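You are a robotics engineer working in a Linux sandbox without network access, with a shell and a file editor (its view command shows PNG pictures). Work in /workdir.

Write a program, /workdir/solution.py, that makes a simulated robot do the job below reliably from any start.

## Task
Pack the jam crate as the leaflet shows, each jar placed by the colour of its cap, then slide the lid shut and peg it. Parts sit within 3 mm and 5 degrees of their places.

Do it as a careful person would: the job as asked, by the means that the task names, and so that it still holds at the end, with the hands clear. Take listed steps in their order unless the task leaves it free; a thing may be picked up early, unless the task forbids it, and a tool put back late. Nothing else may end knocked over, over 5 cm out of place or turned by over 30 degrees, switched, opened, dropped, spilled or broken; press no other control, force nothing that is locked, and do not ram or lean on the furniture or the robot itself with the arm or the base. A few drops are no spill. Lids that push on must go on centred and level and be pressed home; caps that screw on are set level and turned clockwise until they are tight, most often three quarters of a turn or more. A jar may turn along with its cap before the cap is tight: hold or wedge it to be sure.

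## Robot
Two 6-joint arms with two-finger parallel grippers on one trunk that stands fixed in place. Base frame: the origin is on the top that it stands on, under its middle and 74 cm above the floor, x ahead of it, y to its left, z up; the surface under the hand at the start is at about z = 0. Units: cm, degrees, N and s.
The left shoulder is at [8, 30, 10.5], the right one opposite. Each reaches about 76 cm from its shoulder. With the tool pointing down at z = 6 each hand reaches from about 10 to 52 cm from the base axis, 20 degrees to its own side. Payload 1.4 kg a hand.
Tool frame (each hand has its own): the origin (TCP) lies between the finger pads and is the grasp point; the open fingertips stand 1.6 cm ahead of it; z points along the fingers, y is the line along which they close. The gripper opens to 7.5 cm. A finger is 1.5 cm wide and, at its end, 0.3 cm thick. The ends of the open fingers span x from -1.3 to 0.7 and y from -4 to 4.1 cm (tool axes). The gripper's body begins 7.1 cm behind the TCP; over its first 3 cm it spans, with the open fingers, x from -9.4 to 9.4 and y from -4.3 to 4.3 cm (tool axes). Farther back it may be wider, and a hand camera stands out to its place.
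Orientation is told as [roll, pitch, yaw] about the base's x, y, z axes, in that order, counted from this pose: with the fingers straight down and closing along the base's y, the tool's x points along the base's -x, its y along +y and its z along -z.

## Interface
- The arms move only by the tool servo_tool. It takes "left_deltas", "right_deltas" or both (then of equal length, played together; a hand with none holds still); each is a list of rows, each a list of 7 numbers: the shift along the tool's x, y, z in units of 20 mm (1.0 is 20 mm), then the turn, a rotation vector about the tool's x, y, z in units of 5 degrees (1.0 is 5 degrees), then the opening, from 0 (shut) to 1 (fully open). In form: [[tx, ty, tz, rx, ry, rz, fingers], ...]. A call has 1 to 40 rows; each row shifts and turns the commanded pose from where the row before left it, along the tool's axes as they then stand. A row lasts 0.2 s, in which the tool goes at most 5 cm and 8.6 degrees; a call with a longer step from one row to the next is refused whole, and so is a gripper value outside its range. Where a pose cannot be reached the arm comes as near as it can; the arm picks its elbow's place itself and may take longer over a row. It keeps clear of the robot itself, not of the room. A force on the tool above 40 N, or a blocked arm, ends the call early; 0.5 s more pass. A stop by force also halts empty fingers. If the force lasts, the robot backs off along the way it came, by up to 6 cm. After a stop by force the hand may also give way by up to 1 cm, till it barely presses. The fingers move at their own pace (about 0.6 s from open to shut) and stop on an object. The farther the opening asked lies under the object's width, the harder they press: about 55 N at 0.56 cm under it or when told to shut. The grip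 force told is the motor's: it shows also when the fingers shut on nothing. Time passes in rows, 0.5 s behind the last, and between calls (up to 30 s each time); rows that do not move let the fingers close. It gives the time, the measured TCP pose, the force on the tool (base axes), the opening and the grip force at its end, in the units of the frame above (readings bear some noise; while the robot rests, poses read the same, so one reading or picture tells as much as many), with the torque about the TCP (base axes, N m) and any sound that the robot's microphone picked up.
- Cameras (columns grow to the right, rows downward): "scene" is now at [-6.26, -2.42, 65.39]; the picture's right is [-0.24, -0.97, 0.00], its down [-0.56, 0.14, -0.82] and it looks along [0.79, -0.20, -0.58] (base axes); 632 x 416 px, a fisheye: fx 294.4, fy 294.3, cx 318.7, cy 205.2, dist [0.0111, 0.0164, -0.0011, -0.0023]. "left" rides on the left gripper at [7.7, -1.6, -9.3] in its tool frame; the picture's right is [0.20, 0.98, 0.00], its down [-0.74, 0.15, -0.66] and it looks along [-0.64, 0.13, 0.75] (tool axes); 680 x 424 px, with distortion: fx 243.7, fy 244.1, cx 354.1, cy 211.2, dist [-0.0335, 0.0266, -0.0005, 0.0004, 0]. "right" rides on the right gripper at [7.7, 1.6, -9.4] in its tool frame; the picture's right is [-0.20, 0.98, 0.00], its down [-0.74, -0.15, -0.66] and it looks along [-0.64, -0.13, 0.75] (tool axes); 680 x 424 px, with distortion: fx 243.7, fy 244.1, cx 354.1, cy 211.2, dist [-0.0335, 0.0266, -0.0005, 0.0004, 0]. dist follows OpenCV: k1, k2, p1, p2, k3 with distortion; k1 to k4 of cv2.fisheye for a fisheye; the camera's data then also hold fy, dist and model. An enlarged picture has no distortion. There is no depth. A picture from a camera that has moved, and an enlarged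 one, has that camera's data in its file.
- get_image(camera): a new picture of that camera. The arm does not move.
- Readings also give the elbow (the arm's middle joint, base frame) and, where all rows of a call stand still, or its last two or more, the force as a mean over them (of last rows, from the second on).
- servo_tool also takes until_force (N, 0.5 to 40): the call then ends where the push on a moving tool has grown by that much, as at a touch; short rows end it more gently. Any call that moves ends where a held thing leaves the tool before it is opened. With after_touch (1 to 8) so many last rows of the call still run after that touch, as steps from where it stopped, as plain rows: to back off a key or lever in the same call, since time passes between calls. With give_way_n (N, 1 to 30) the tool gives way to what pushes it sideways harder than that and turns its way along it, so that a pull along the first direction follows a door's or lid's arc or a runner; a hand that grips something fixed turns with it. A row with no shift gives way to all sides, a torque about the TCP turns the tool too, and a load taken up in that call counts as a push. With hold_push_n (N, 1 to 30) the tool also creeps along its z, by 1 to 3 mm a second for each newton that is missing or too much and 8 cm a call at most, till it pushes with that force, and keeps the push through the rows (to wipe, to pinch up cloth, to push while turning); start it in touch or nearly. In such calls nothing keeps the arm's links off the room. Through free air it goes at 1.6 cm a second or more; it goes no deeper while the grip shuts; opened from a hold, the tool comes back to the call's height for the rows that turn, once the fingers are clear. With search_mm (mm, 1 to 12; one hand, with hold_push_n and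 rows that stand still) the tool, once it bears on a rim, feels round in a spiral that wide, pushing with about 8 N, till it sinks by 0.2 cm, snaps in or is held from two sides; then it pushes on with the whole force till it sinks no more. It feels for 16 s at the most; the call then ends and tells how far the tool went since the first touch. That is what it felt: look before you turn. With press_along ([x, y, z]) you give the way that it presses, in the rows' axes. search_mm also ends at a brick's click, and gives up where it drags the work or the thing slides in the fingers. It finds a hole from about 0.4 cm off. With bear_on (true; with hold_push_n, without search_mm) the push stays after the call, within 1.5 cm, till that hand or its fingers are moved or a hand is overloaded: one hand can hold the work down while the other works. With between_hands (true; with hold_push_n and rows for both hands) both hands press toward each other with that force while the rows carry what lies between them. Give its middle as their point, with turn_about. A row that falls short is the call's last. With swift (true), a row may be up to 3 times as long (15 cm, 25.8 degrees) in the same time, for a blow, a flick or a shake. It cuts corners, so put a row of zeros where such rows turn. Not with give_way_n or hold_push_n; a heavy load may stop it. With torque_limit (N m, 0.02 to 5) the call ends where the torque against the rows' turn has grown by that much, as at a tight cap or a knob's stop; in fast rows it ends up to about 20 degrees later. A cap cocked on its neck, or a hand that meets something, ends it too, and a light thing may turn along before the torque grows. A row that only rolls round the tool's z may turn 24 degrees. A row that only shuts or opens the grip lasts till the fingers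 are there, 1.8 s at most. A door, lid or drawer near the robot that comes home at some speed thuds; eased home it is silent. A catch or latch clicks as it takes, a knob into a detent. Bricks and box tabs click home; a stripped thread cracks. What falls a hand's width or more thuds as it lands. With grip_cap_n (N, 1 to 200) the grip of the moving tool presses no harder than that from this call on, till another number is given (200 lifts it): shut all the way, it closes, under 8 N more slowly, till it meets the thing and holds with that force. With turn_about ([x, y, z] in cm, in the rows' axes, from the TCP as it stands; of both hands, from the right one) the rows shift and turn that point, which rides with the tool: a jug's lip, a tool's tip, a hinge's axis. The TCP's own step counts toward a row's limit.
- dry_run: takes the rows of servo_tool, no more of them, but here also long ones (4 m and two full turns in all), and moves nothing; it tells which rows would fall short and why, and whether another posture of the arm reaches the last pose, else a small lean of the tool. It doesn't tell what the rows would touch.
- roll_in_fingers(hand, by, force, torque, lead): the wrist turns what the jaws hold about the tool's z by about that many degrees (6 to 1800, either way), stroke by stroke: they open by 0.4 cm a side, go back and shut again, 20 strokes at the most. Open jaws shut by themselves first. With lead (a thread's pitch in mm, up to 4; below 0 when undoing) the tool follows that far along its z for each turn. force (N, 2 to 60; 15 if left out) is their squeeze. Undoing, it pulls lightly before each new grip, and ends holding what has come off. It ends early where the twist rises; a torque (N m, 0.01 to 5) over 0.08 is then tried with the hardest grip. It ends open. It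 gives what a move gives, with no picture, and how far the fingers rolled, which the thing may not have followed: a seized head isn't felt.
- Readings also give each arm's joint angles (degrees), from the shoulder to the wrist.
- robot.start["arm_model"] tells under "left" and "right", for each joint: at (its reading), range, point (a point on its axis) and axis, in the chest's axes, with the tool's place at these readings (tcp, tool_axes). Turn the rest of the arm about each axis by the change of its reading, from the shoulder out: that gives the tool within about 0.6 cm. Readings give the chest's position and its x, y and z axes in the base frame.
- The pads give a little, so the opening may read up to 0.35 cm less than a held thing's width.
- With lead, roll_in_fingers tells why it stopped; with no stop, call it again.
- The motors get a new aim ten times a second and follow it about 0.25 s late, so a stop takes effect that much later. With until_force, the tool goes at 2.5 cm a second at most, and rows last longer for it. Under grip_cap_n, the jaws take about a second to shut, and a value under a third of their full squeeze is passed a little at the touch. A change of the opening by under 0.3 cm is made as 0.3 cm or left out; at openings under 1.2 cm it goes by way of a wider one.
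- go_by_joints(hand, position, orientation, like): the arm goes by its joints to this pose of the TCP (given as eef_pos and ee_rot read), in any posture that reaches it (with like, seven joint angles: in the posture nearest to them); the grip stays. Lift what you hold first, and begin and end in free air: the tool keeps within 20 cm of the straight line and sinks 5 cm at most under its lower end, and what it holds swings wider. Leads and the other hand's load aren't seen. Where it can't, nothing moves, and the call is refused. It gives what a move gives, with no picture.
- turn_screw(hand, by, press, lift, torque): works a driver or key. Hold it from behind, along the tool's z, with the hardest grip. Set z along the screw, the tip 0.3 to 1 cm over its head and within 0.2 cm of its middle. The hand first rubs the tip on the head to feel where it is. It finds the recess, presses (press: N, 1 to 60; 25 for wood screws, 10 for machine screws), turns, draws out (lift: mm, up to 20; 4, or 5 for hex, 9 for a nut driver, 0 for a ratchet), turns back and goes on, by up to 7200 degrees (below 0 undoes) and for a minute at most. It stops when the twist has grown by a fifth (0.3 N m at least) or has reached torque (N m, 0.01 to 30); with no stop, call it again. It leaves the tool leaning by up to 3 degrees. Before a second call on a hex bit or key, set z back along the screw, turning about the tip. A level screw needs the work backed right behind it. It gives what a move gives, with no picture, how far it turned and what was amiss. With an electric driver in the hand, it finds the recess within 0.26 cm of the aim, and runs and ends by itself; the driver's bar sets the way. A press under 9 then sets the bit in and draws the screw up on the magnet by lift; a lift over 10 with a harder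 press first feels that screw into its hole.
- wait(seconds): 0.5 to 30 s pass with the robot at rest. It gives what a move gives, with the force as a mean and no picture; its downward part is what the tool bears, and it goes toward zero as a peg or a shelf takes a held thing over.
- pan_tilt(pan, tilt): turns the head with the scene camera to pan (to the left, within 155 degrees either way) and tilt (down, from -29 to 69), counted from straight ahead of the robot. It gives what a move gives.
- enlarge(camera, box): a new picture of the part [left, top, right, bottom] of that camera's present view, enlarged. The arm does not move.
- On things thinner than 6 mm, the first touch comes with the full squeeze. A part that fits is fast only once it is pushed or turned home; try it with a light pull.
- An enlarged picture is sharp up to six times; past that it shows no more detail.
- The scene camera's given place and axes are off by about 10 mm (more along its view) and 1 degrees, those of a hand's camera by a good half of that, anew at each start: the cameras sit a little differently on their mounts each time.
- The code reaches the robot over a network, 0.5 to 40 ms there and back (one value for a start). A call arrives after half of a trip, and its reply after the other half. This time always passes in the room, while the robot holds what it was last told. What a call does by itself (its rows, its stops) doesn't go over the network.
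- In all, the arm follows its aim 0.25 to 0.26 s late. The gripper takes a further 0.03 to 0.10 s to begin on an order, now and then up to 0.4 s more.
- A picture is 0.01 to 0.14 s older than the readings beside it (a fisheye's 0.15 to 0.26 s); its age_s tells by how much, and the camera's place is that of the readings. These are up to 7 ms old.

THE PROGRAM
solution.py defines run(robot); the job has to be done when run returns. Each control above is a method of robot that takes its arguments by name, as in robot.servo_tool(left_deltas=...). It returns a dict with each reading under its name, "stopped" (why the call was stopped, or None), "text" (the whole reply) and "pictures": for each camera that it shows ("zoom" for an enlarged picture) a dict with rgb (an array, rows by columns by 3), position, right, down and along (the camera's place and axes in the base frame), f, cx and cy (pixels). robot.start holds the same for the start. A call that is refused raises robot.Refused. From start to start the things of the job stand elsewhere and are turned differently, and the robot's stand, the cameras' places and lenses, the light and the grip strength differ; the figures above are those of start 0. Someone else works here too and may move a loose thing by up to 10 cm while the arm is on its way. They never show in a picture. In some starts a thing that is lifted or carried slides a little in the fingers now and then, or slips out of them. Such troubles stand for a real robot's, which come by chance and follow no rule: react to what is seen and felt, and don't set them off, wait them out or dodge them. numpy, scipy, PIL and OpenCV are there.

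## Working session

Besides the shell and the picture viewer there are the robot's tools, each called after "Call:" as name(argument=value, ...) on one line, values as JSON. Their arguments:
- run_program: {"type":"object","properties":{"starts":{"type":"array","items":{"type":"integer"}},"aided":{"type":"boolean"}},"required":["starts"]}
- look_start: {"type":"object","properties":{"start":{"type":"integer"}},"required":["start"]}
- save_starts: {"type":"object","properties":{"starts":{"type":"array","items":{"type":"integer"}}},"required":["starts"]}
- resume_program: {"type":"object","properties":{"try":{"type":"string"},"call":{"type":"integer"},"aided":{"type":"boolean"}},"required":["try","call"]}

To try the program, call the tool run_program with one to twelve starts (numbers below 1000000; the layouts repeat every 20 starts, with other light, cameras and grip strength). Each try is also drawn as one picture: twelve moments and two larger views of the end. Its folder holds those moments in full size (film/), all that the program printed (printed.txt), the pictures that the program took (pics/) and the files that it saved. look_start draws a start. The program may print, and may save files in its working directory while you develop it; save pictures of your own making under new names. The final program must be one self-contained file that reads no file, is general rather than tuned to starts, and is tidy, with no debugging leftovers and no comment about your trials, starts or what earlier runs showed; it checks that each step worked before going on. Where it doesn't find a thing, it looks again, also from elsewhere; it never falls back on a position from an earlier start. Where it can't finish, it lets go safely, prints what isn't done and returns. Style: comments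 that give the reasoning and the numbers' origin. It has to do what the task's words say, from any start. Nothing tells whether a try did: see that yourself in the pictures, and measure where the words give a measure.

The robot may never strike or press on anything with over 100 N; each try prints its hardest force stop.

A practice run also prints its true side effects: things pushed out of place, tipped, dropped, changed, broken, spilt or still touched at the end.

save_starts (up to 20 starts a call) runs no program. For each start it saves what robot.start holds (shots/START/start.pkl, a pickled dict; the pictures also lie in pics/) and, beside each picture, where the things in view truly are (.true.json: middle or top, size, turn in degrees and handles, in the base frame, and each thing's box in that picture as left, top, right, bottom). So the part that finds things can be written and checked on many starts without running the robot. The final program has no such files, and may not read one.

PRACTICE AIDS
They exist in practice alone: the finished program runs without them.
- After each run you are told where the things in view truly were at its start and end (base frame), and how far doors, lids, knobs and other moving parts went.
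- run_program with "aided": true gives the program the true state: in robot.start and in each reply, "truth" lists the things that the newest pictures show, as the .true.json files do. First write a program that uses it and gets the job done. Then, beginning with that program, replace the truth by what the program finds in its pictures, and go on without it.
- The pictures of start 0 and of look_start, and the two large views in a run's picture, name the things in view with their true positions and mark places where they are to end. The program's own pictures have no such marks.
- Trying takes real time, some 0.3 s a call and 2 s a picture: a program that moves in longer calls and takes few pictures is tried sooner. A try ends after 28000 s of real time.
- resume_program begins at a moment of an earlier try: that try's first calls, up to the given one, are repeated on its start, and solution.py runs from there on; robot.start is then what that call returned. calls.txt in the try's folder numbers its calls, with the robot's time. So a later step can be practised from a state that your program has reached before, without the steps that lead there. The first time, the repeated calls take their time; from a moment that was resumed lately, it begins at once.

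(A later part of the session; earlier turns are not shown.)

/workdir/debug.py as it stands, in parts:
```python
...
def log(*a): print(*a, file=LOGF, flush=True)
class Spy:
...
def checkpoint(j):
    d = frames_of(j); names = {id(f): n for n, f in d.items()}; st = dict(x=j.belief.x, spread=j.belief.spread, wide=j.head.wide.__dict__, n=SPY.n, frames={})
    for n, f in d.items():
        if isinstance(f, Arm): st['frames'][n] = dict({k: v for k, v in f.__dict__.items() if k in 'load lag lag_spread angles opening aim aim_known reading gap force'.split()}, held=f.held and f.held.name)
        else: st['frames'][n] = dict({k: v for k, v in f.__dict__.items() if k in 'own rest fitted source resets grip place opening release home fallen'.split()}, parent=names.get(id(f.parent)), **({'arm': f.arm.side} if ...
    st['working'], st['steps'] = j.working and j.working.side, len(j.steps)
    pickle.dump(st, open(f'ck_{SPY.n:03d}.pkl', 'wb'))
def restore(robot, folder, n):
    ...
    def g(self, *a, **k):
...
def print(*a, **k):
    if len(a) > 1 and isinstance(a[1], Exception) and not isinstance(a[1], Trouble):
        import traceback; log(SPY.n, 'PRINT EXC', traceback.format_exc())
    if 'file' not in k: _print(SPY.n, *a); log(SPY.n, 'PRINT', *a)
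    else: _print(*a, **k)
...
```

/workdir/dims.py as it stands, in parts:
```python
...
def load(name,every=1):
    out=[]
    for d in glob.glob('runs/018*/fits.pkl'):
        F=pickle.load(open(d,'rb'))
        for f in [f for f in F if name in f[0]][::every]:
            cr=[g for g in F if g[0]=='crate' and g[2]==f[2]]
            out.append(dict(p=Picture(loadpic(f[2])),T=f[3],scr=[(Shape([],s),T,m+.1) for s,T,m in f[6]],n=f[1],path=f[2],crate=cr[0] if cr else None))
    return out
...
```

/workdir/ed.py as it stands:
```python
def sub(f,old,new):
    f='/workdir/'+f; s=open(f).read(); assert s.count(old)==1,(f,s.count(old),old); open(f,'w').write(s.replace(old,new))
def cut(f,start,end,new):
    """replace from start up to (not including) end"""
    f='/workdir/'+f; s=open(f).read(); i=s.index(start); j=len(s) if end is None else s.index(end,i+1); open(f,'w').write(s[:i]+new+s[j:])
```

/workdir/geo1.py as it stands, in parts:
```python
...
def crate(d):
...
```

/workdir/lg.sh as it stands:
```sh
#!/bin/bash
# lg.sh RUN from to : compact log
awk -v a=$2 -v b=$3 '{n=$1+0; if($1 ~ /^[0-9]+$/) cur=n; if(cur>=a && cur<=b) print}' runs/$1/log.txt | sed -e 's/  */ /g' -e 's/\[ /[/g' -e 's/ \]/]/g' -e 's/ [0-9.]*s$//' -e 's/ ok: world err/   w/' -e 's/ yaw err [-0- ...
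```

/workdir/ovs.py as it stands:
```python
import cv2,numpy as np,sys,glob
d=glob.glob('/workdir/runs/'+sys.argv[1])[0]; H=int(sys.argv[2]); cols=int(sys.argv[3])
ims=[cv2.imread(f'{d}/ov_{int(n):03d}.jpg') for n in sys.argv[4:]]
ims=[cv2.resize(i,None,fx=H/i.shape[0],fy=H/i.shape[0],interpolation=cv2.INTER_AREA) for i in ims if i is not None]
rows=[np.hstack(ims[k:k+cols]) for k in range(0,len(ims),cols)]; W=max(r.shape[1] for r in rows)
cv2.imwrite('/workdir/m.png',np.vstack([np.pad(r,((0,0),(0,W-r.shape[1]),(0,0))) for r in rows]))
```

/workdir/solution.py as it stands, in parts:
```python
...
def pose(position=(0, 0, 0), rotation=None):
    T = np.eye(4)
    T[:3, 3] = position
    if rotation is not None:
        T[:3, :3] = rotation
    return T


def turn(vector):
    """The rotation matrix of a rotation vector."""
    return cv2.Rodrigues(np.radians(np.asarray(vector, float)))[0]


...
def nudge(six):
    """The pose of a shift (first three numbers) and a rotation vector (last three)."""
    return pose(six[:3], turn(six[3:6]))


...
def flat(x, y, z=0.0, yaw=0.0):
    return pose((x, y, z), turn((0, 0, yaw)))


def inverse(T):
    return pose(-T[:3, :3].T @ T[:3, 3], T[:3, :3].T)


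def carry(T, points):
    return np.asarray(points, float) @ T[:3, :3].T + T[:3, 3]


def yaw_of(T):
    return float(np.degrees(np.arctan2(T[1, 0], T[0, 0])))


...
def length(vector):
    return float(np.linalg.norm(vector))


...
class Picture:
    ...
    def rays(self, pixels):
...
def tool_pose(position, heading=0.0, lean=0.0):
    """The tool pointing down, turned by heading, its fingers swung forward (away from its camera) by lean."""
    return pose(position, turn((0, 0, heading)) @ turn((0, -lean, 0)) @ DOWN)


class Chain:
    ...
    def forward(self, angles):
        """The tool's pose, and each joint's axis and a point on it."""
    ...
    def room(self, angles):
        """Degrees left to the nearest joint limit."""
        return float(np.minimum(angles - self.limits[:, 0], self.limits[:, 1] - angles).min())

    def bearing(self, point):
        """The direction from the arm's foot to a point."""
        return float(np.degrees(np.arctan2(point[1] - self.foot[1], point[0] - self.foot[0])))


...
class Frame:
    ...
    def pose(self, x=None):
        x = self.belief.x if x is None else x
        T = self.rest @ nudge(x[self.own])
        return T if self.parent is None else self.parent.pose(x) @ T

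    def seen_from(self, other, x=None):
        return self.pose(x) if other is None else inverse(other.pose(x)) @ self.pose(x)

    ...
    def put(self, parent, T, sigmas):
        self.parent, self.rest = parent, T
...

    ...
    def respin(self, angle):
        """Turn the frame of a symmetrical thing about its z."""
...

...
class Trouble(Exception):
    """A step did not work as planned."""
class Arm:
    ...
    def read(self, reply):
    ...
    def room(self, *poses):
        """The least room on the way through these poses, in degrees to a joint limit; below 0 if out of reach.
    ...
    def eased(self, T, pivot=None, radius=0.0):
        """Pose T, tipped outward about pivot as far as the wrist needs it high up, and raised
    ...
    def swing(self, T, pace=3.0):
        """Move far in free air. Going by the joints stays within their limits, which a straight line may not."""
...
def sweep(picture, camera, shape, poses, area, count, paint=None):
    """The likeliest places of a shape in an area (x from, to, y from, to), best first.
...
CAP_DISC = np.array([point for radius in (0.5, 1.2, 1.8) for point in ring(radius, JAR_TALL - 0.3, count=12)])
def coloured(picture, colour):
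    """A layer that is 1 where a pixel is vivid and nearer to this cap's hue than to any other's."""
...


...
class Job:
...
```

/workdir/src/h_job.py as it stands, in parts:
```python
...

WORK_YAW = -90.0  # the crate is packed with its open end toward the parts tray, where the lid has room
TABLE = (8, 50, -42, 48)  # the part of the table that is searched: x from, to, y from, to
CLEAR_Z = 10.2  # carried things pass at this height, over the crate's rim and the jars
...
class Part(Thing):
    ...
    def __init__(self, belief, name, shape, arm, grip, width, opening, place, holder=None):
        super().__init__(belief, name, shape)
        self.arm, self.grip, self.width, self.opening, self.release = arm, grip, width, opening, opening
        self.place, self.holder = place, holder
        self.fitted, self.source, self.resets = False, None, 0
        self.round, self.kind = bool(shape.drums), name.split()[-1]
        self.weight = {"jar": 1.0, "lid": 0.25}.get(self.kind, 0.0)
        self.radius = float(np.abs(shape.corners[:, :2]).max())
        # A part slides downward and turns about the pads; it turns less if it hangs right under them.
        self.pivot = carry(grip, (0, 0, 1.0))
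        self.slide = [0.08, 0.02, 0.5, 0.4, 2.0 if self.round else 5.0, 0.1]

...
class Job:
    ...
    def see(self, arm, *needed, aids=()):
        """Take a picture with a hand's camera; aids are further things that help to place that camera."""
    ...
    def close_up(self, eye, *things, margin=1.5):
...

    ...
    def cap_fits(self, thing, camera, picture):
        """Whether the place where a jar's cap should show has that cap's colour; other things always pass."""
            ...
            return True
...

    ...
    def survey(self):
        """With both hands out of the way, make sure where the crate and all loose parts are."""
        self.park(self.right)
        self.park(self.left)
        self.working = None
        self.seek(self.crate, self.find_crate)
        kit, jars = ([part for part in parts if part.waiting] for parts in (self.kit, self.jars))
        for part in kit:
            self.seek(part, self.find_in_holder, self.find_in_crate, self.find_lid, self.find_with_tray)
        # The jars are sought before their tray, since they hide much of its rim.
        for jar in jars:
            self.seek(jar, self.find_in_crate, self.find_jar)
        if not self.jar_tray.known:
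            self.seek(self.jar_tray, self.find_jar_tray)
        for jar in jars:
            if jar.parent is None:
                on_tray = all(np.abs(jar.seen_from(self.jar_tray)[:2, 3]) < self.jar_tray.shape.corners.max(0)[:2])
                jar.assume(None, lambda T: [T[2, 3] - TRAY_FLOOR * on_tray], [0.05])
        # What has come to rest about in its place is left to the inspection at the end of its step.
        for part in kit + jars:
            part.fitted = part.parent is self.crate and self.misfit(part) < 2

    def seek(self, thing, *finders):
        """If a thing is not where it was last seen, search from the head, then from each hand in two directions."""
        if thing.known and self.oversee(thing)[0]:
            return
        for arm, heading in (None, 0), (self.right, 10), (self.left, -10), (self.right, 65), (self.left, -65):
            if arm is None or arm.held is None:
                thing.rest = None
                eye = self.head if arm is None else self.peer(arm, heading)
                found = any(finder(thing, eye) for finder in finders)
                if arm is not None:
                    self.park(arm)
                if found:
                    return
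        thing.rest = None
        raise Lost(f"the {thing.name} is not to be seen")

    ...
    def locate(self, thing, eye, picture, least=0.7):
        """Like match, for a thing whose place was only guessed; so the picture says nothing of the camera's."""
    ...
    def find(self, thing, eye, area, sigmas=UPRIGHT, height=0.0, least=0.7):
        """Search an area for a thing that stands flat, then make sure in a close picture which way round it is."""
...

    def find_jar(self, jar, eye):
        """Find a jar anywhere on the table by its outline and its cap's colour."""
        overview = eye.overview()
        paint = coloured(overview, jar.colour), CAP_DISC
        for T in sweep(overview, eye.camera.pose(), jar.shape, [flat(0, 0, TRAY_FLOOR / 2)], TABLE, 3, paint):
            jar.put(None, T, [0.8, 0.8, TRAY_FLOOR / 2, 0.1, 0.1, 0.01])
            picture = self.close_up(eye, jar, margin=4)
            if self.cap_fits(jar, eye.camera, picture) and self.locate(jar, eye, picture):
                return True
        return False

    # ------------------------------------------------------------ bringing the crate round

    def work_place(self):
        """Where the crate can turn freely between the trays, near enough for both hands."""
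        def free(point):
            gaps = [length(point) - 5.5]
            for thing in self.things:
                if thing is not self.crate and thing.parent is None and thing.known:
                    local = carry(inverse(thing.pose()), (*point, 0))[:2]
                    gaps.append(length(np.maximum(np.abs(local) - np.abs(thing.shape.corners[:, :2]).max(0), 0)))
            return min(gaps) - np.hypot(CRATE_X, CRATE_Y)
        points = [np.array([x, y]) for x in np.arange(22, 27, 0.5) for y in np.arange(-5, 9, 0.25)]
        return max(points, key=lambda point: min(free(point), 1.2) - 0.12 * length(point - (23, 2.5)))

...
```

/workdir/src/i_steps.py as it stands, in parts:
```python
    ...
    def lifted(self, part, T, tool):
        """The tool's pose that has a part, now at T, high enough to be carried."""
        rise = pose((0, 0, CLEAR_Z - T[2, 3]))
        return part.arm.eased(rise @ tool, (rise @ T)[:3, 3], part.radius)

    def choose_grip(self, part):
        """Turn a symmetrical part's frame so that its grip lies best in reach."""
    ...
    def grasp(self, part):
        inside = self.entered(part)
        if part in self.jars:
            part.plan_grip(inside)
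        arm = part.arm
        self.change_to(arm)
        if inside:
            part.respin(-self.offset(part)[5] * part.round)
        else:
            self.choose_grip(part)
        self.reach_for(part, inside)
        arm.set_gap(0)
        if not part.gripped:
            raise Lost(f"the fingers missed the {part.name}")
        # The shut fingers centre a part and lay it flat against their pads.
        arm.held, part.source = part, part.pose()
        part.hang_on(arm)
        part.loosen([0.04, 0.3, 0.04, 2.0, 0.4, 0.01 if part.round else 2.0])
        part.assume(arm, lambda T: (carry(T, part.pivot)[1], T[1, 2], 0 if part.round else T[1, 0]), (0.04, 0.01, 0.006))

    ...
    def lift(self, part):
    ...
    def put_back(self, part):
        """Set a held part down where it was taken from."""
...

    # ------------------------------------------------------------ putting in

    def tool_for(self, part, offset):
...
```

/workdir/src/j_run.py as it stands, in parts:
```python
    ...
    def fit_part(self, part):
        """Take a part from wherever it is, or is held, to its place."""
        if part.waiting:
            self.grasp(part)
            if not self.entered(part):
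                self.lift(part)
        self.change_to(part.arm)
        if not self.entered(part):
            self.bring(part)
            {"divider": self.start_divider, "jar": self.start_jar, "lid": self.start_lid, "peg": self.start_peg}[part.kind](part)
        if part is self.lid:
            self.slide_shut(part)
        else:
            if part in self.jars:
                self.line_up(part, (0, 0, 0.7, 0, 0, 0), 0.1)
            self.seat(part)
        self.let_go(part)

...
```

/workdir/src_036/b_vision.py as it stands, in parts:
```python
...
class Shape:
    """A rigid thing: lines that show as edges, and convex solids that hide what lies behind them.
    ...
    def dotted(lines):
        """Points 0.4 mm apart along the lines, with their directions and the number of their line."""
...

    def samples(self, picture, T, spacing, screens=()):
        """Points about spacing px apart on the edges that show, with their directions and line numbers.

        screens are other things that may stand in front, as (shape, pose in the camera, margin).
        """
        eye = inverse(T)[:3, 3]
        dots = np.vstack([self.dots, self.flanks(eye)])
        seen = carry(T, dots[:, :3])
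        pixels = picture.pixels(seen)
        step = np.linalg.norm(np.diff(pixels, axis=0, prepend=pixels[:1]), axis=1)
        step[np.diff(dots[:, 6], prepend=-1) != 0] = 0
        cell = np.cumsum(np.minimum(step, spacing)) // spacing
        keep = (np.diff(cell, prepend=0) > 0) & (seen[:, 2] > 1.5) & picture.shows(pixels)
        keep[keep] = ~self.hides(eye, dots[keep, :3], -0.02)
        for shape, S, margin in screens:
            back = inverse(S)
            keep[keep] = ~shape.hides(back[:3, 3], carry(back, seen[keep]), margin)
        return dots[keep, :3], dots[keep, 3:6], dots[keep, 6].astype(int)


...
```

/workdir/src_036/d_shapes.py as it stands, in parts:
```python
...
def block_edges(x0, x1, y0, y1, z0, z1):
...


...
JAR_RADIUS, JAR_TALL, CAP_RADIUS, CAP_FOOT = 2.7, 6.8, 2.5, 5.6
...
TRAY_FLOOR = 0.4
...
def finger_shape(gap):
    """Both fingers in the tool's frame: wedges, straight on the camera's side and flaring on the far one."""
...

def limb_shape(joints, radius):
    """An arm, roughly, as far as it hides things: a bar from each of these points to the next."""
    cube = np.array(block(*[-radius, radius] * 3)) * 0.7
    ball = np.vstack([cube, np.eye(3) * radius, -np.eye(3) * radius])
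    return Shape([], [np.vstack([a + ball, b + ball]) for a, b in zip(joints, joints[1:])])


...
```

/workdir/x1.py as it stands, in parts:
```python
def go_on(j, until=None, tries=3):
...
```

View /workdir/runs/037_start103/film.png

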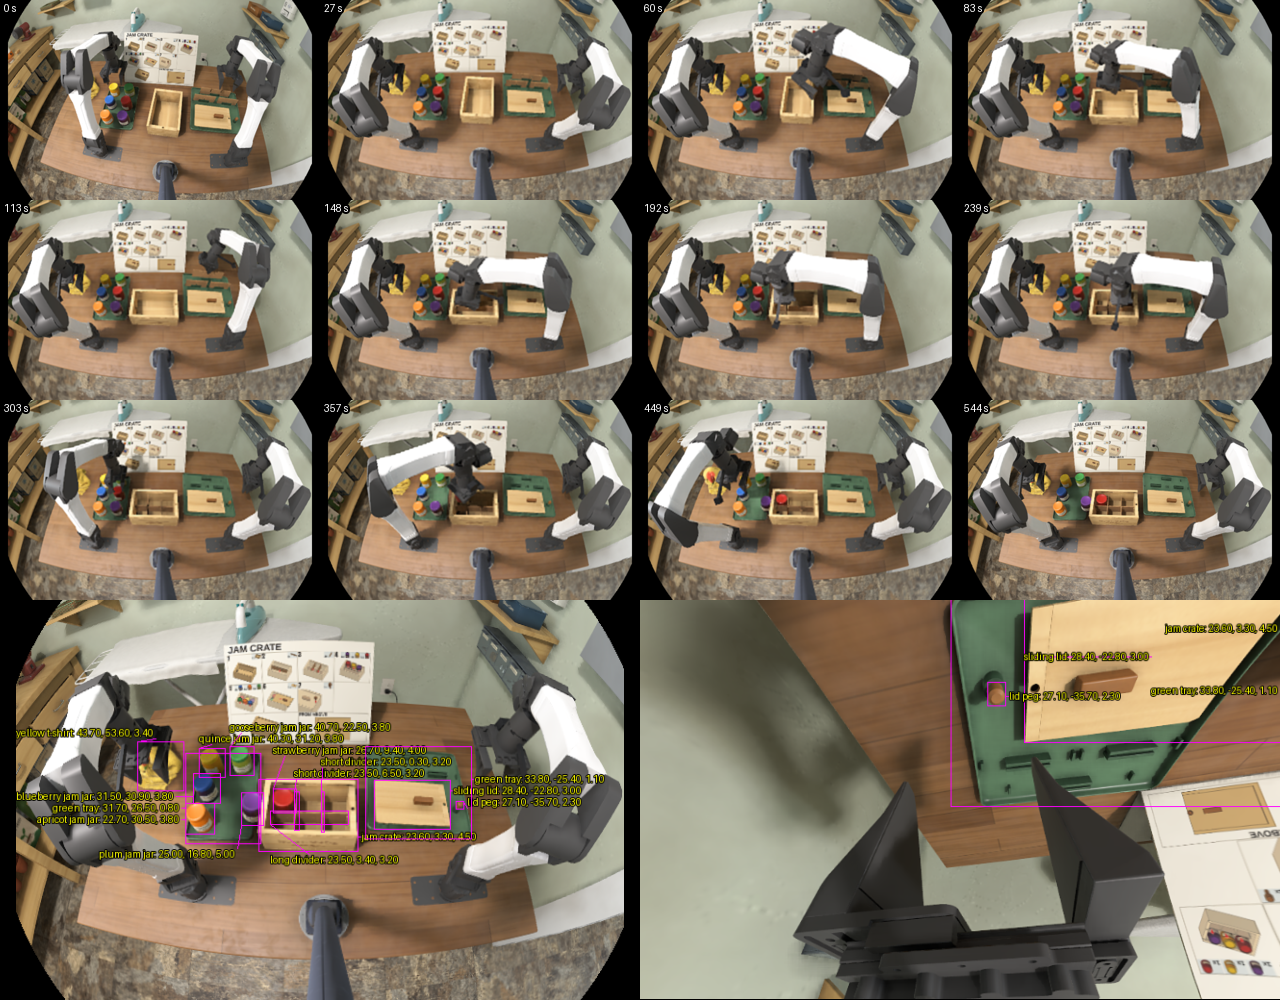

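```bash
cd /workdir && ./lg.sh 037_start103 247 275 | cut -c1-150; python3 ovs.py 037_start103 330 3 248 252 ; ls runs/037_start103/pics | sed -n '150,175p' | tr '\n' ' '; python3 - <<'E'
import pickle
R=pickle.load(open('/workdir/runs/037_start103/replies.pkl','rb'))
for n in (250,251,253,254):
    r=R[n-1][1]; print(n,R[n-1][0],r.get('left_eef_pos'),r.get('left_finger_gap'),r.get('time'),r.get('stopped'))
print(R[252][1]['text'][-600:])
E
```

```text
 247 go left [22.29 21.62 7.5] miss [-0.08 0.03 -0.06] [0.1 0.08 -0.15] F [-1.2 2.8 -2.9] gap 6.65
 248 fit purple jar share 0.93 n 152 odd 1.4 shift [-0.04 -0.07 0.01 0.06 0.12 -0.01]
 249 t=388 > lift purple jar
 250 go left [22.23 21.67 10.06] miss [0.11 0.06 -0.03] [-0.09 -0.08 0.17] F [0.1 -0.9 -4.3] gap 4.9
 251 go left [22.34 21.73 17.26] miss [0.11 0.01 -0.05] [0.11 0. -0.06] F [-3.1 0.6 -6.2] gap 4.9
 252 fit purple jar share 0.94 n 139 odd 1.1 shift [-0.02 -0.02 0.07 0.06 -0.22 0.]
 252 t=391 > bring purple jar
253 STOPPED stopped in row 9 (left hand): the held thing left the tool; the commanded pose is now the measured one
253 TEXT ['heard: thud']
253 PRINT Trouble: the left arm stopped: stopped in row 9 (left hand): the held thing left the tool; the commanded pose is now the measured one
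 253 t=394 > recover
 254 t=395 > survey
 256 t=399 > seek crate 
 257 fit crate share 0.97 n 1025 odd 1.5 shift [0.14 0.02 0.02 -0.01 -0.05 0.02]
 257 t=399 > seek lid 
 258 fit lid share 0.93 n 527 odd 3.3 shift [0.05 0.15 -0.16 -0.09 -0.08 -0.05]
 258 t=399 > seek peg 
 259 fit peg share 0.83 n 91 odd 4.2 shift [0.14 0.16 -0.18 0.11 -0.14 0.01]
 259 t=399 > seek purple jar 
 260 fit purple jar share 0.21 n 170 odd 19.2 shift [0.96 -0.28 0.02 -0.09 -0.05 0.01]
260 cap purple jar 0.0
262 cap purple jar 0.98
 262 fit purple jar share 0.53 n 217 odd 2.8 shift [-0.21 -0.16 -0.33 0.03 -0.15 -0.01]
263 cap purple jar 0.0
264 cap purple jar 0.0
 264 t=399 > peer right 10
 266 fit crate share 0.92 n 217 odd 3.1 shift [0.18 0.59 -0.43 4.48 -0.78 3.27]
 266 fit lid share 0.93 n 187 odd 1.6 shift [0.05 -0.08 0.16 0.06 0.06 -0.05]
 267 fit purple jar share 0.46 n 56 odd 11.7 shift [-0.01 -0.59 -0.17 -0.15 -0.01 -0.04]
267 cap purple jar 0.0
268 cap purple jar 0.0
269 cap purple jar 0.0
270 cap purple jar 0.0
 271 t=409 > peer left -10
 273 fit crate share 0.94 n 288 odd 1.9 shift [0.15 -0.23 -0.22 -2.65 -0.59 -0.72]
 273 fit lid share 0.00 n 0 odd 0.0 shift [0. 0. 0. 0. 0. 0.]
 274 fit purple jar share 0.38 n 75 odd 34.6 shift [-1.21 0.31 -0. -0.03 0.12 -0.04]
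274 cap purple jar 0.0
275 cap purple jar 0.99
 275 fit purple jar share 0.52 n 190 odd 4.5 shift [-0.14 0.41 0.34 0.31 -0.34 0.06]
189_zoom.png 190_zoom.json 190_zoom.png 191_zoom.json 191_zoom.png 192_zoom.json 192_zoom.png 193_zoom.json 193_zoom.png 194_zoom.json 194_zoom.png 195_zoom.json 195_zoom.png 196_zoom.json 196_zoom.png 197_zoom.json 197_zoom.png 198_zoom.json 198_zoom.png 199_zoom.json 199_zoom.png 202_zoom.json 202_zoom.png 203_left.json 203_left.png 205_left.json 250 servo_tool [22.76, 22.06, 9.88] 4.9 389.5 None
251 servo_tool [22.89, 22.13, 17.05] 4.9 391.0 None
253 servo_tool [26.84, 13.49, 19.4] 0.0 394.0 stopped in row 9 (left hand): the held thing left the tool; the commanded pose is now the measured one
254 servo_tool [26.85, 13.51, 19.4] 0.8 395.2 None
9, 36.8]
right_eef_pos: [24.86, -38.9, 16.97]
right_ee_rot: [-0.1, -9.9, -0.3]
right_force: [-0.6, 0.2, 0.4]
right_wrist_torque: [-0.03, 0.0, -0.04]
right_finger_gap: 2.01
right_finger_force: 0.1
right_joint angles: [-23.5, -12.5, 0.0, 104.5, 78.8, 86.2, -23.0]
right_elbow: [2.61, -28.5, 36.3]
left joints allow a turn about the tool's z of: [170.0, -80.0]
chest position: [0.02, 0.0, 10.52]
chest axes: [[1.0, 0.0, 0.0], [0.0, 1.0, 0.0], [0.0, 0.0, 1.0]]
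head pan, tilt: [-0.1, 58.0]
heard: thud
stopped in row 9 (left hand): the held thing left the tool; the commanded pose is now the measured one
```

```bash
cd /workdir && cp -r src src_037
python3 - <<'E'
import json,glob
for f in sorted(glob.glob('/workdir/shots/*/pics/*scene*.true.json'))[:3]+sorted(glob.glob('/workdir/shots/*/*scene*.true.json'))[:3]:
    d=json.load(open(f)); d=d['things'] if isinstance(d,dict) else d
    print([t for t in d if 'leaflet' in t['name']])
E
cat mock.py | head -70; cat rck.py
```

```text
[{'name': 'jam crate leaflet', 'centre': [59.2, 8.4, 13.3], 'size': [42.0, 19.3, 26.5], 'yaw': -88.0, 'tilt': 0, 'foot_top_z': [0.0, 26.5], 'box': [144, 169, 302, 300]}]
[{'name': 'jam crate leaflet', 'centre': [59.8, 8.6, 13.3], 'size': [42.0, 19.3, 26.5], 'yaw': -89.0, 'tilt': 0, 'foot_top_z': [0.0, 26.5], 'box': [315, 33, 493, 176]}]
[{'name': 'jam crate leaflet', 'centre': [59.6, 6.6, 13.3], 'size': [42.0, 19.3, 26.5], 'yaw': -91.0, 'tilt': 0, 'foot_top_z': [0.0, 26.5], 'box': [126, -40, 321, 100]}]
"""Kinematic smoke test: perfect arms, fits that confirm the belief. usage: mock.py layouts.."""
import sys,pickle,json,os,traceback,time
import numpy as np
src=open('/workdir/solution.py').read()
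os.makedirs('/tmp/mock',exist_ok=True); os.chdir('/tmp/mock')
G={}; exec(compile(src,'/workdir/solution.py','exec'),G); globals().update({k:v for k,v in G.items() if not k.startswith('__')})
def fake_search(sight,spread,**k):
    n=len(sight.samples(np.zeros(6))[0])
    return np.zeros(6),np.linalg.inv(np.linalg.inv(spread)+np.eye(6)*100),(1.0,2*n)
G['search']=fake_search
def fake_refine(sights,x,spread,*a,**k):
    x,c,s=fake_search(sights[0],spread); return x,c,(s,)
G['refine']=fake_refine
JAM=dict(red='strawberry',yellow='quince',purple='plum',green='gooseberry',orange='apricot',blue='blueberry')
G['coloured']=lambda picture,colour: colour
G['Job'].cap_fits=lambda *a: True
def fake_sweep(picture,camera,shape,poses,area,count,paint=None):
    ext=np.ptp(shape.corners,axis=0)
    if paint: return [flat(*t['centre'][:2],.4) for t in TR if JAM[paint[0]] in t['name']]
    t=min([t for t in TR if t.get('size') and 'divider' not in t['name']],key=lambda t:abs(np.array(t['size'][:2])-ext[:2]).sum())
    return [flat(*t['centre'][:2],0,t['yaw'])]
G['sweep']=fake_sweep
class Refused(Exception): pass
class Robot:
    Refused=Refused
    def __init__(s,n):
        s.start=pickle.load(open(f'/workdir/shots/{n}/start.pkl','rb')); s.ch={k:Chain(s.start,k) for k in ('left','right')}
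        s.q={k:c.rest.copy() for k,c in s.ch.items()}; s.T={k:c.tool for k,c in s.ch.items()}; s.gap=dict(left=7.5,right=7.5); s.t=0; s.calls=0; s.pics=0
        s.scene=json.load(open('/workdir/runs/009_start16/pics/008_scene.json')); s.scene['rgb']=np.zeros((416,632,3),np.uint8)
        s.zoom=json.load(open('/workdir/runs/009_start16/pics/009_zoom.json')); s.zoom['rgb']=np.zeros((632,632,3),np.uint8); s.low=99
    def reply(s):
        r=dict(stopped=None,text='',time=s.t); s.calls+=1
        for k in s.T:
            r[k+'_eef_pos']=s.T[k][:3,3].tolist(); r[k+'_ee_rot']=Rotation.from_matrix(s.T[k][:3,:3]@DOWN).as_euler('xyz',degrees=True).tolist()
            q=np.zeros(7); q[s.ch[k].real]=s.q[k]; r[k+'_joint angles']=q.tolist(); r[k+'_force']=[0,0,0]; r[k+'_finger_gap']=s.gap[k]; r[k+'_finger_force']=0
        return r
    def to(s,k,T):
        q=s.ch[k].solve(T,s.q[k]); assert q is not None and s.ch[k].room(q)>-.01,('reach',k,T[:3,3],q)
        s.q[k],s.T[k]=q,T
    def servo_tool(s,**kw):
        for k in s.T:
            rows=kw.get(k+'_deltas',[]); assert len(rows)<=40
            for r in rows:
                r=np.array(r); assert length(r[:3])*2<=5.001 and length(r[3:6])*5<=8.6,r
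                s.to(k,s.T[k]@nudge(np.r_[r[:3]*2,r[3:6]*5])); s.t+=.2
                w=0
                if G['JOB']:
                    J=G['JOB'][-1]; a=getattr(J,k); tcp=a.pose_at(s.q[k],J.belief.x)[:3,3]
                    if tcp[2]<8.5 and abs(carry(inverse(J.crate.pose()),tcp)[:2]-0).max()>6 and not J.long.fitted and length(tcp[:2]-J.crate.pose()[:2,3])<11: w=1.0
                    for p in J.kit+J.jars:
                        if p.rest is not None and (length((p.pose()@p.grip)[:3,3]-tcp)<(2.5 if 'jar' in p.name else 1.2) or p is a.held): w=p.width
                s.gap[k]=max(r[6]*7.5,w if s.gap[k]>=w-1e-6 else 0)
        s.t+=.5; return s.reply()
    def go_by_joints(s,hand,position,orientation,**k):
        s.to(hand,pose(position,Rotation.from_euler('xyz',orientation,degrees=True).as_matrix()@DOWN)); return s.reply()
    def pan_tilt(s,**k): return s.reply()
    def wait(s,seconds): s.t+=seconds; return s.reply()
    def get_image(s,camera): s.pics+=1; return dict(text='',pictures={camera:s.scene if camera=='scene' else s.start['pictures'][camera]})
    def enlarge(s,camera,box): s.pics+=1; return dict(text='',pictures={'zoom':s.zoom if camera=='scene' else s.start['pictures'][camera]})
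G['Fit'].accept=G['_Fit_accept']
_ai=Arm.__init__
def ai(self,*a): _ai(self,*a); self.lag[:]=0; self.lag_spread*=1e-6
Arm.__init__=ai
for n in map(int,sys.argv[1:]):
    TR=[]
    for f in ('scene','left','right'): TR+=[t for t in json.load(open(f'/workdir/shots/{n}/pics/000_{f}.true.json'))['things'] if not any(t['centre']==u['centre'] for u in TR)]
    G['JOB'].clear(); r=Robot(n); t=time.time()
    try: G['run'](r)
    except Exception: G['_print'](''.join(traceback.format_exc().splitlines(True)[-7:]))
    G['_print']('layout',n,'robot time',round(r.t),'calls',r.calls,'pics',r.pics,'cpu',round(time.time()-t))
"""replay from a checkpoint with the try's own program; collects accepted fits"""
from replay import *
def rck(d,n,stmt,src=None):
    d=os.path.abspath(d); G={}; os.makedirs('/tmp/rp',exist_ok=True); cwd=os.getcwd(); os.chdir('/tmp/rp')
    exec(open(src or d+'/solution.py').read(),G); r=Replay(d,n); S=G['Spy'](r); G['SPY']=S; out=[]; F=G['Fit']; a0=F.accept
    def acc(s): a0(s); out.append((s.thing.name,r.n,r.path,s.pose,s.share,s.count,[(sh.solids,T,m) for sh,T,m in s._screens]))
    r.path=None; F.accept=acc; j=G['restore'](S,d,n); out.clear()
    try: exec(stmt,G,dict(j=j))
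    except (EOFError,AssertionError,G['Trouble']) as e: pass
    os.chdir(cwd); return out,G,j
```

```bash
cd /workdir && python3 - <<'E'
from ed import sub, cut
b='src/b_vision.py'; d='src/d_shapes.py'; h='src/h_job.py'; i='src/i_steps.py'; j='src/j_run.py'
sub(b,'''    def samples(self, picture, T, spacing, screens=()):''','''    def gap_to(self, points):
        """About how far the nearest of some points is from the solids; below 0 if it is inside."""
        return float((np.tensordot(points, self.faces[..., :3], (1, 2)) + self.faces[..., 3]).max(-1).min())

    def samples(self, picture, T, spacing, screens=()):''')
sub(d,'''def limb_shape(''','''def hand_outline(gap):
    """Points 3 mm apart on the edges of the fingers and of the gripper's body, which is given 5 mm to spare."""
    return np.vstack([Shape.dotted(np.array(block_edges(-9.9, 9.9, -4.8, 4.8, -20, -6.6)))[::8, :3],
                      finger_shape(gap).dots[::8, :3], finger_shape(gap).corners])


def limb_shape(''')
sub(h,'''WORK_YAW = ''','''# How a jar may be met, as poses and their sigmas: standing, or dropped and then at any angle on top of anything.
STANDING = [flat(0, 0, TRAY_FLOOR / 2)], [0.8, 0.8, TRAY_FLOOR / 2, 0.1, 0.1, 0.01]
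ASTRAY = ([flat(0, 0, z, yaw) @ nudge((0, 0, 0, 0, tilt, 0)) @ pose((0, 0, -JAR_TALL / 2)) for z in (4.0, 9.5)
           for tilt in (0, 20, 40, 65, 90) for yaw in range(0, 360, 15 if tilt else 360)], [1.2, 1.2, 1.2, 9, 9, 0.01])

WORK_YAW = ''')
sub(h,"self.fitted, self.source, self.resets = False, None, 0","self.fitted, self.astray, self.source, self.resets = False, False, None, 0")
sub(h,"            if jar.parent is None:\n","            if jar.parent is None and not jar.astray:\n")
sub(h,'''                thing.rest = None
                eye =''','''                thing.rest, thing.astray = None, False
                eye =''')
cut(h,'    def find_jar(self, jar, eye):','    # ------------------------------------------------------------ bringing the crate round','''    def find_jar(self, jar, eye):
        """Find a jar anywhere on the table by its outline and its cap's colour.

        One that does not stand clearly upright, or has landed away from where it was taken, is astray.
        """
        overview, finds = eye.overview(), []
        paint = coloured(overview, jar.colour), CAP_DISC
        for poses, sigmas in STANDING, ASTRAY:
            for T in sweep(overview, eye.camera.pose(), jar.shape, poses, TABLE, 3 + len(poses) // 30, paint):
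                jar.put(None, T, sigmas)
                picture = self.close_up(eye, jar, margin=4)
                fit = self.fit(jar, eye.camera, picture)
                if fit.count > 30 and self.cap_fits(jar, eye.camera, picture):
                    finds.append((fit.merit, T, sigmas))
                    moved = jar.source is not None and length((T - jar.source)[:2, 3]) > 4
                    if len(poses) == 1 and fit.share > 0.8 and not moved:
                        return self.locate(jar, eye, picture)
        if not finds:
            return False
        jar.put(None, max(finds, key=lambda find: find[0])[1], ASTRAY[1])
        jar.astray = True
        return self.locate(jar, eye, self.close_up(eye, jar, margin=4))

''')
sub(i,'''        rise = pose((0, 0, CLEAR_Z - T[2, 3]))
        return part.arm.eased(rise @ tool, (rise @ T)[:3, 3], part.radius)
''','''        foot = min(carry(T, part.shape.corners), key=lambda corner: corner[2]) if part.astray else T[:3, 3]
        rise = pose((0, 0, CLEAR_Z - foot[2]))
        return part.arm.eased(rise @ tool, carry(rise, foot), part.radius)
''')
sub(i,'''        else:
            self.choose_grip(part)
''','''        elif part.astray:
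            self.choose_stray_grip(part)
        else:
            self.choose_grip(part)
''')
sub(i,'''    # ------------------------------------------------------------ putting in
''','''    # ------------------------------------------------------------ saving a dropped jar

    def clearance(self, jar, points):
        """How far points stay from the table's top and far end, and from all things but this jar."""
        others = [thing for thing in self.things if thing.known and thing is not jar]
        return min(points[:, 2].min(), TABLE[1] - points[:, 0].max(),
                   *(thing.shape.gap_to(carry(inverse(thing.pose()), points)) for thing in others))

    def in_reach(self, jar, T, grip):
        """Whether the hand can be at a jar with this pose and grip, and lift it from there."""
        try:
            return jar.arm.room(T @ grip, pose((0, 0, 3)) @ T @ grip, self.lifted(jar, T, T @ grip)) > 2
        except Trouble:
            return False

    def choose_stray_grip(self, jar):
        """Of the grips on a stray jar's cap, take one that has room and is as nearly along the jar as can be."""
        arm, middle = jar.arm, carry(jar.pose(), (0, 0, JAR_TALL / 2))
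        arm.swing(arm.eased(tool_pose(middle + [0, 0, 13], arm.chain.bearing(middle) + 12 * self.slant, 10)))
        self.see(arm, jar, aids=[self.crate])
        T, grips = jar.pose(), []
        for spare in (1.6, 0.65):
            hand = hand_outline(jar.width + spare)
            for spin, lean in product(range(0, 360, 15), range(-90, 91, 10)):
                # The fingertips reach 0.7 past the cap's middle. They come from above and close about level.
                grip = tool_pose((0, 0, JAR_TALL - 0.7), 0, lean) @ pose((-0.15, 0, -0.9))
                tool = T @ flat(0, 0, 0, spin) @ grip
                if tool[2, 2] < -0.6 and abs(tool[2, 1]) < 0.25:
                    gap = self.clearance(jar, carry(tool, hand))
                    grips += [(abs(lean) - 100 * min(gap, 0.4) - 10 * spare, spin, spare, grip)] * (gap > -0.1)
        for _, spin, spare, grip in sorted(grips, key=lambda entry: entry[0]):
            if self.in_reach(jar, T @ flat(0, 0, 0, spin), grip):
                jar.respin(spin)
                jar.grip, jar.opening = grip, jar.width + spare
                return
        raise Trouble(f"there is no room to grip the {jar.name}")

    def standing_place(self, jar):
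        """A pose for a held jar on free table, with room for the hand as it leans there.

        Let go within 38 degrees of upright a jar rights itself, which spares the wrist up to 28 of them.
        """
        grip, hand = inverse(jar.seen_from(jar.arm)), hand_outline(jar.opening)
        spots = [flat(x, y) for x, y in product(range(32, 45, 3), range(16, -5, -3))
                 if length(jar.arm.chain.foot - (x, y)) < 43 and self.clearance(jar, np.array([(x, y, 5), (x, y, 9)])) > 4.9]
        for tilt, spot, heading in product((0, 10, 20, 28), spots, range(0, 360, 15)):
            tipped = turn(tilt * np.cross(grip[:3, 2], (0, 0, -1)))
            T = spot @ flat(0, 0, JAR_RADIUS * length(tipped[2, :2]), heading) @ pose(rotation=tipped)
            if self.clearance(jar, carry(T @ grip, hand)) > 0.5 and self.in_reach(jar, T, grip):
                return T
        return jar.source

    def stand_up(self, jar):
        """Take a stray jar out of wherever it has landed and stand it where it can be gripped as usual."""
        if jar.waiting:
            self.grasp(jar)
            self.lift(jar)
        jar.source = self.standing_place(jar)
        self.put_back(jar)
        self.survey()
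        if jar.astray:
            raise Trouble(f"the {jar.name} does not stand up")

    # ------------------------------------------------------------ putting in
''')
sub(j,'''        if part.waiting:
            self.grasp(part)
            if not''','''        if part.astray:
            self.stand_up(part)
        if part.waiting:
            self.grasp(part)
            if not''')
E
sed -i 's/ home fallen/ astray/' debug.py; sed -i 's/\.fallen/.astray/g' x1.py
cat > pl.py <<'E'
"""offline: planner feasibility for synthetic stray poses"""
import sys,os,time,pickle,numpy as np
os.makedirs('/tmp/rp',exist_ok=True); os.chdir('/tmp/rp')
G={}; exec(open('/workdir/solution.py').read(),G); globals().update({k:v for k,v in G.items() if not k.startswith('__')})
class R: start=None
r=R(); G['SPY']=r; r.n=0; r.t=0; r.last_truth=None
j=restore(r,'/workdir/runs/'+sys.argv[1],int(sys.argv[2]))
jar=[p for p in j.jars if not p.fitted][0]; jar.astray=True; arm=j.left; jar.arm=arm; jar.opening=6.6
print(jar.name, j.crate.pose()[:2,3])
for lean in range(-90,91,15):
    grip = tool_pose((0, 0, JAR_TALL - 0.7), 0, lean) @ pose((-0.15, 0, -0.9))
    jar.put(arm,inverse(grip),(0,)*6); jar.source=None; t=time.time()
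    T=j.standing_place(jar)
    G['_print'](lean, None if T is None else (T[:3,3], 'tilt',round(np.degrees(np.arccos(min(T[2,2],1)))), 'heading', round(yaw_of(T))), round(time.time()-t,1))
E
./build.sh; OMP_NUM_THREADS=1 python3 pl.py 037_start103 253
```

```text
253 purple jar [23.09  3.36]
-90 None 3.2
-75 (array([38.  ,  7.  ,  0.89]), 'tilt', 19, 'heading', 75) 1.3
-60 (array([35.,  1.,  0.]), 'tilt', 0, 'heading', 75) 0.0
-45 (array([35.,  1.,  0.]), 'tilt', 0, 'heading', 75) 0.0
-30 (array([35.,  1.,  0.]), 'tilt', 0, 'heading', 60) 0.0
-15 (array([35.,  1.,  0.]), 'tilt', 0, 'heading', 45) 0.0
0 (array([35.,  1.,  0.]), 'tilt', 0, 'heading', 15) 0.1
15 (array([35.,  1.,  0.]), 'tilt', 0, 'heading', 0) 0.0
30 (array([35.,  1.,  0.]), 'tilt', 0, 'heading', 0) 0.0
45 (array([35.,  1.,  0.]), 'tilt', 0, 'heading', -105) 0.3
60 (array([35.  ,  1.  ,  0.41]), 'tilt', 9, 'heading', -105) 2.5
75 (array([38.  ,  7.  ,  0.89]), 'tilt', 19, 'heading', -105) 3.4
90 (array([41.  ,  7.  ,  1.27]), 'tilt', 28, 'heading', -90) 2.7
```

```bash
cd /workdir && ls runs/034_start4/film runs/034_start4/pics | head -40; ./lg.sh 034_start4 0 9999 | grep ' go \|PRINT\|>' | cut -c1-130 | sed -n '10,40p'; python3 - <<'E'
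import json,cv2,numpy as np
d=json.load(open('/workdir/start0/pics/000_scene.json')); print({k:v for k,v in d.items() if k in('position','f','cx','cy')})
im=cv2.imread('/workdir/shots/0/pics/000_scene.png'); cv2.imwrite('/workdir/m.png',cv2.resize(im[150:330,110:340],None,fx=3,fy=3,interpolation=cv2.INTER_CUBIC))
E
```

```text
runs/034_start4/film:
00_0s.png
01_22s.png
02_48s.png
03_77s.png
04_104s.png
05_126s.png
06_161s.png
07_191s.png
08_228s.png
09_270s.png
10_341s.png
11_401s.png

runs/034_start4/pics:
220_zoom.json
220_zoom.png
221_zoom.json
221_zoom.png
222_zoom.json
222_zoom.png
223_zoom.json
223_zoom.png
224_zoom.json
224_zoom.png
225_zoom.json
225_zoom.png
226_zoom.json
226_zoom.png
227_zoom.json
227_zoom.png
228_zoom.json
228_zoom.png
230_zoom.json
230_zoom.png
231_zoom.json
231_zoom.png
232_zoom.json
232_zoom.png
233_zoom.json
 206 t=317 > seek blue jar 
 207 t=317 > seek orange jar 
208 PRINT state True False [-0.36 0.93 0.03 36. 21.31 2.94]
 208 t=317 > stand_up red jar
 208 t=317 > view_crate left
 214 go left [33.47 27.48 6.91] miss [0. -0.1 0.02] [-0.09 -0.25 -0.23] F [0.4 0.9 2.8] gap 6.6
 216 go left [33.48 27.46 3.91] miss [-0.08 -0.05 0.04] [-0.11 -0.04 -0.04] F [1. 0.6 1.8] gap 6.6
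 220 go left [33.61 27.43 17.78] miss [-0.2 0.05 -0.37] [0.11 0.73 0.19] F [-4.7 1.3 -5.9] gap 4.9
 223 go left [37.91 1.28 9.48] miss [0.07 0.16 -0.27] [0.6 -0.47 -0.07] F [-10.9 2.5 -4.2] gap 4.9
 224 go left [39.51 3.19 6.48] miss [-0.18 -0.58 1.01] [-1.17 -0.93 -0.44] F [-9.7 0. 1.5] gap 4.9
226 PRINT Trouble the left arm does not reach [39.2 2.5 10.1]
 226 t=401 > recover
226 PRINT Trouble the left arm does not reach [39.2 2.5 10.1]
 226 t=401 > recover
226 PRINT Trouble the left arm does not reach [39.2 2.5 10.1]
{'position': [-6.26, -2.42, 65.39], 'f': 294.4, 'cx': 318.7, 'cy': 205.2}
```

View /workdir/m.png

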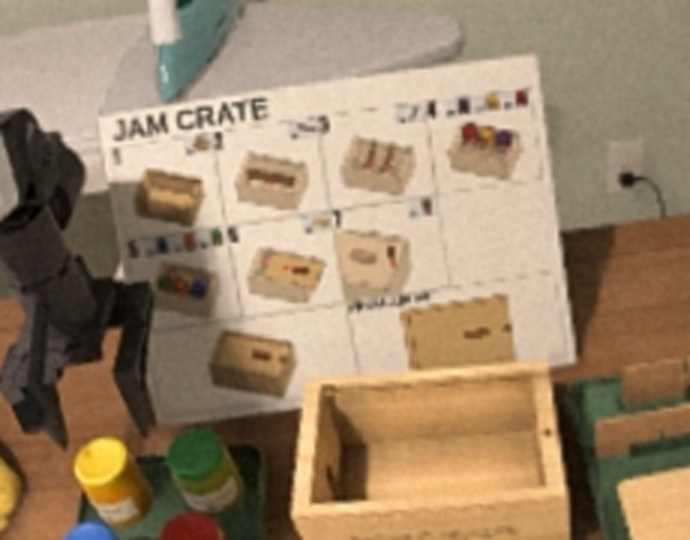

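```bash
cd /workdir && python3 - <<'E'
import pickle,numpy as np,os
os.chdir('/tmp/rp'); G={}; exec(open('/workdir/solution.py').read(),G)
s=pickle.load(open('/workdir/shots/0/start.pkl','rb')); p=G['Picture'](s['pictures']['scene'])
for px,z in (((143.3,188.3),26.5),((289,169),26.5),((161,292),0),((302,270.7),0)):
    r=p.told[:3,:3]@p.rays([px])[0]; o=p.told[:3,3]; print((o+r*(z-o[2])/r[2]).round(1))
R=pickle.load(open('/workdir/runs/034_start4/replies.pkl','rb'))
ch=G['Chain'](pickle.load(open('/workdir/runs/034_start4/start.pkl','rb')),'left')
for n,r in R[-8:]:
    if 'left_joint angles' in r:
        q=np.array(r['left_joint angles'])[ch.real]; T,ax,pts=ch.forward(q); print(n,q,'tcp',T[:3,3].round(1),'wrist',pts[3:].round(1).tolist(),'body',G['carry'](T,[(-9.4,0,-7),(-9.4,0,-14),(9,0,-10)]).round(0).tolist())
print(ch.limits.T)
E
```

```text
[67.5 30.9 26.5]
[ 66.5 -11.9  26.5]
[51.6 31.5  0. ]
[ 52.2 -11.8   0. ]
servo_tool [  3.6   0.9 122.4  48.1  75.1 -63.3] tcp [33.8 27.7  4. ] wrist [[32.1, 28.3, 28.5], [37.1, 28.0, 21.7], [33.7, 27.3, 17.8]] body [[36.0, 21.0, 13.0], [35.0, 23.0, 20.0], [29.0, 38.0, 11.0]]
servo_tool [  3.7  -0.2  92.3  80.2  75.9 -62.9] tcp [33.8 27.9 17.5] wrist [[32.5, 28.3, 42.0], [37.4, 27.9, 35.2], [33.9, 27.3, 31.3]] body [[36.0, 21.0, 27.0], [36.0, 23.0, 34.0], [29.0, 38.0, 25.0]]
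servo_tool [36.7 23.  63.3 83.3 99.1 67.5] tcp [36.5  5.5 18. ] wrist [[35.1, 8.2, 42.4], [39.3, 5.1, 35.8], [37.1, 7.5, 31.7]] body [[43.0, 10.0, 27.0], [41.0, 10.0, 34.0], [27.0, 1.0, 26.0]]
servo_tool [ 43.6  28.   56.5  84.5 104.   94.6] tcp [37.1 -0.  18.1] wrist [[33.6, 3.6, 42.1], [37.5, -0.0, 35.6], [35.7, 2.8, 31.5]] body [[40.0, 7.0, 27.0], [38.0, 7.0, 33.0], [29.0, -8.0, 26.0]]
servo_tool [22.1 47.7 63.  83.9 47.5 66.7] tcp [38.3  1.5  9.3] wrist [[49.1, 12.5, 25.2], [50.9, 11.7, 17.1], [45.9, 11.2, 15.6]] body [[46.0, 11.0, 8.0], [49.0, 14.0, 13.0], [38.0, 2.0, 23.0]]
servo_tool [19.9 51.3 61.1 83.7 46.9 62.7] tcp [39.6  2.7  7.6] wrist [[50.7, 13.8, 23.2], [52.3, 13.2, 15.0], [47.3, 12.5, 13.6]] body [[47.0, 12.0, 6.0], [50.0, 16.0, 11.0], [40.0, 4.0, 21.0]]
servo_tool [20.1 51.2 61.  83.8 46.9 62.8] tcp [39.5  2.6  7.7] wrist [[50.6, 13.6, 23.4], [52.3, 13.0, 15.1], [47.2, 12.3, 13.8]] body [[47.0, 11.0, 6.0], [50.0, 15.0, 11.0], [39.0, 4.0, 21.0]]
servo_tool [20.1 51.2 61.  83.9 46.8 62.9] tcp [39.5  2.5  7.7] wrist [[50.6, 13.6, 23.4], [52.3, 13.0, 15.1], [47.2, 12.3, 13.8]] body [[47.0, 11.0, 6.0], [50.0, 15.0, 11.0], [39.0, 4.0, 21.0]]
[[-148.  -88.    2.  -88.    2. -118.]
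 [ 173.  118.  175.   88.  178.  118.]]
```

```bash
cd /workdir && cat > rall.sh <<'S'
#!/bin/bash
# one resuming solution for all saved drop states (states.txt: rundir call colour|-)
cd /workdir
cat > e5.py <<'P'


def run(robot):
    table = [l.split() for l in open('/workdir/states.txt')]
    def gap(s):
        r = pickle.load(open(f'/workdir/runs/{s[0]}/replies.pkl', 'rb'))[int(s[1]) - 1][1]
        return sum(length(np.array(r[k]) - robot.start[k]) for k in ('left_eef_pos', 'right_eef_pos'))
    d, n, colour = min(table, key=gap)
    j = restore(robot, f'/workdir/runs/{d}', int(n))
    go_on(j, None if colour == '-' else colour + ' jar', 4)
P
cat src/*.py x1.py e5.py debug.py > solution.py
S
cat > states.txt <<'E'
026_start0 510 orange
026_start1 519 orange
026_start4 183 red
026_start5 181 red
026_start6 168 red
026_start7 204 purple
026_start10 275 green
026_start11 273 green
026_start8 263 yellow
026_start2 411 -
037_start103 253 purple
E
cat >> debug.py <<'E'
if hasattr(Job, 'standing_place'):
    _sp, _cg = Job.standing_place, Job.choose_stray_grip
    def _s(self, jar):
        T = _sp(self, jar); g = inverse(jar.seen_from(jar.arm))
        log(SPY.n, 'PRINT stand at', T[:3, 3], 'tilt', round(np.degrees(np.arccos(min(1, T[2, 2])))), 'heading', round(yaw_of(T)), 'in hand', g[:3, 3], 'lean', round(np.degrees(np.arcsin(g[0, 2])))); return T
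    def _k(self, jar):
        _cg(self, jar); T = jar.pose(); W = T @ jar.grip
        log(SPY.n, 'PRINT grip: jar', carry(T, (0, 0, 3.4)), T[:3, 2], 'lean', round(np.degrees(np.arcsin(jar.grip[0, 2]))), 'open', jar.opening, 'tool z', W[:3, 2], 'clear', round(self.clearance(jar, carry(W, hand_outline(jar.opening))), 2))
    Job.standing_place, Job.choose_stray_grip = _s, _k
E
./rall.sh; python3 -c "import ast;ast.parse(open('/workdir/solution.py').read())"
```

```text
(no output)
```

Call:
resume_program(try="037_start103", call=253, aided=true)

```text
start 103: the program ran to its end; ended at 535 s after 102 calls; force stops 0; side effects: none; picture: runs/038_start103/film.png
truly, at the start (base frame, cm): jam crate middle [27.9, 1.6, 4.5], turned 176.0 degrees; long divider middle [44.2, -26.2, 3.0], turned -94.0 degrees; short divider middle [39.2, -19.0, 3.0], turned -94.0 degrees; short divider middle [38.2, -32.6, 3.0], turned -94.0 degrees; strawberry jam jar middle [31.9, 22.1, 3.8], turned -123.0 degrees; quince jam jar middle [40.3, 31.2, 3.8], turned -109.0 degrees; plum jam jar middle [23.1, 21.7, 3.8], turned -95.0 degrees; gooseberry jam jar middle [40.7, 22.5, 3.8], turned -81.0 degrees; apricot jam jar middle [22.7, 30.5, 3.8], turned -67.0 degrees; blueberry jam jar middle [31.5, 30.9, 3.8], turned -53.0 degrees; sliding lid middle [28.4, -22.8, 3.0], turned -94.0 degrees; lid peg middle [27.0, -35.7, 2.3], turned -94.0 degrees; green tray middle [31.7, 26.5, 0.8], turned -88.0 degrees; green tray middle [33.7, -25.4, 1.1], turned -94.0 degrees; yellow t-shirt middle [43.7, 53.6, 3.4], its own corners (two of the hem, then the upper outer ends) [[43.7, 46.7, 0.2], [43.7, 52.4, 0.1], [53.0, 56.5, 0.1], [35.5, 47.7, 0.5]], the middle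 of its top edge [44.2, 62.7, 0.2], 21% lying open; jam crate leaflet middle [59.5, 7.2, 13.3], turned -90.0 degrees
truly, at the end (base frame, cm): jam crate middle [23.6, 3.1, 4.5], turned -91.0 degrees; long divider middle [23.5, 3.1, 3.2], turned -91.0 degrees; short divider middle [23.5, 6.3, 3.2], turned 179.0 degrees; short divider middle [23.4, 0.1, 3.2], turned 179.0 degrees; strawberry jam jar middle [26.7, 9.1, 4.0], turned 59.0 degrees; quince jam jar middle [40.3, 31.2, 3.8], turned -109.0 degrees; plum jam jar middle [26.5, -2.8, 4.0], turned -163.0 degrees; gooseberry jam jar middle [40.7, 22.5, 3.8], turned -81.0 degrees; apricot jam jar middle [22.7, 30.5, 3.8], turned -67.0 degrees; blueberry jam jar middle [31.5, 30.9, 3.8], turned -53.0 degrees; sliding lid middle [28.4, -22.8, 3.0], turned -94.0 degrees; lid peg middle [27.1, -35.7, 2.3], turned -94.0 degrees; green tray middle [33.8, -25.4, 1.1], turned -94.0 degrees; green tray middle [31.7, 26.5, 0.8], turned -88.0 degrees; jam crate leaflet middle [59.5, 7.2, 13.3], turned -90.0 degrees
```

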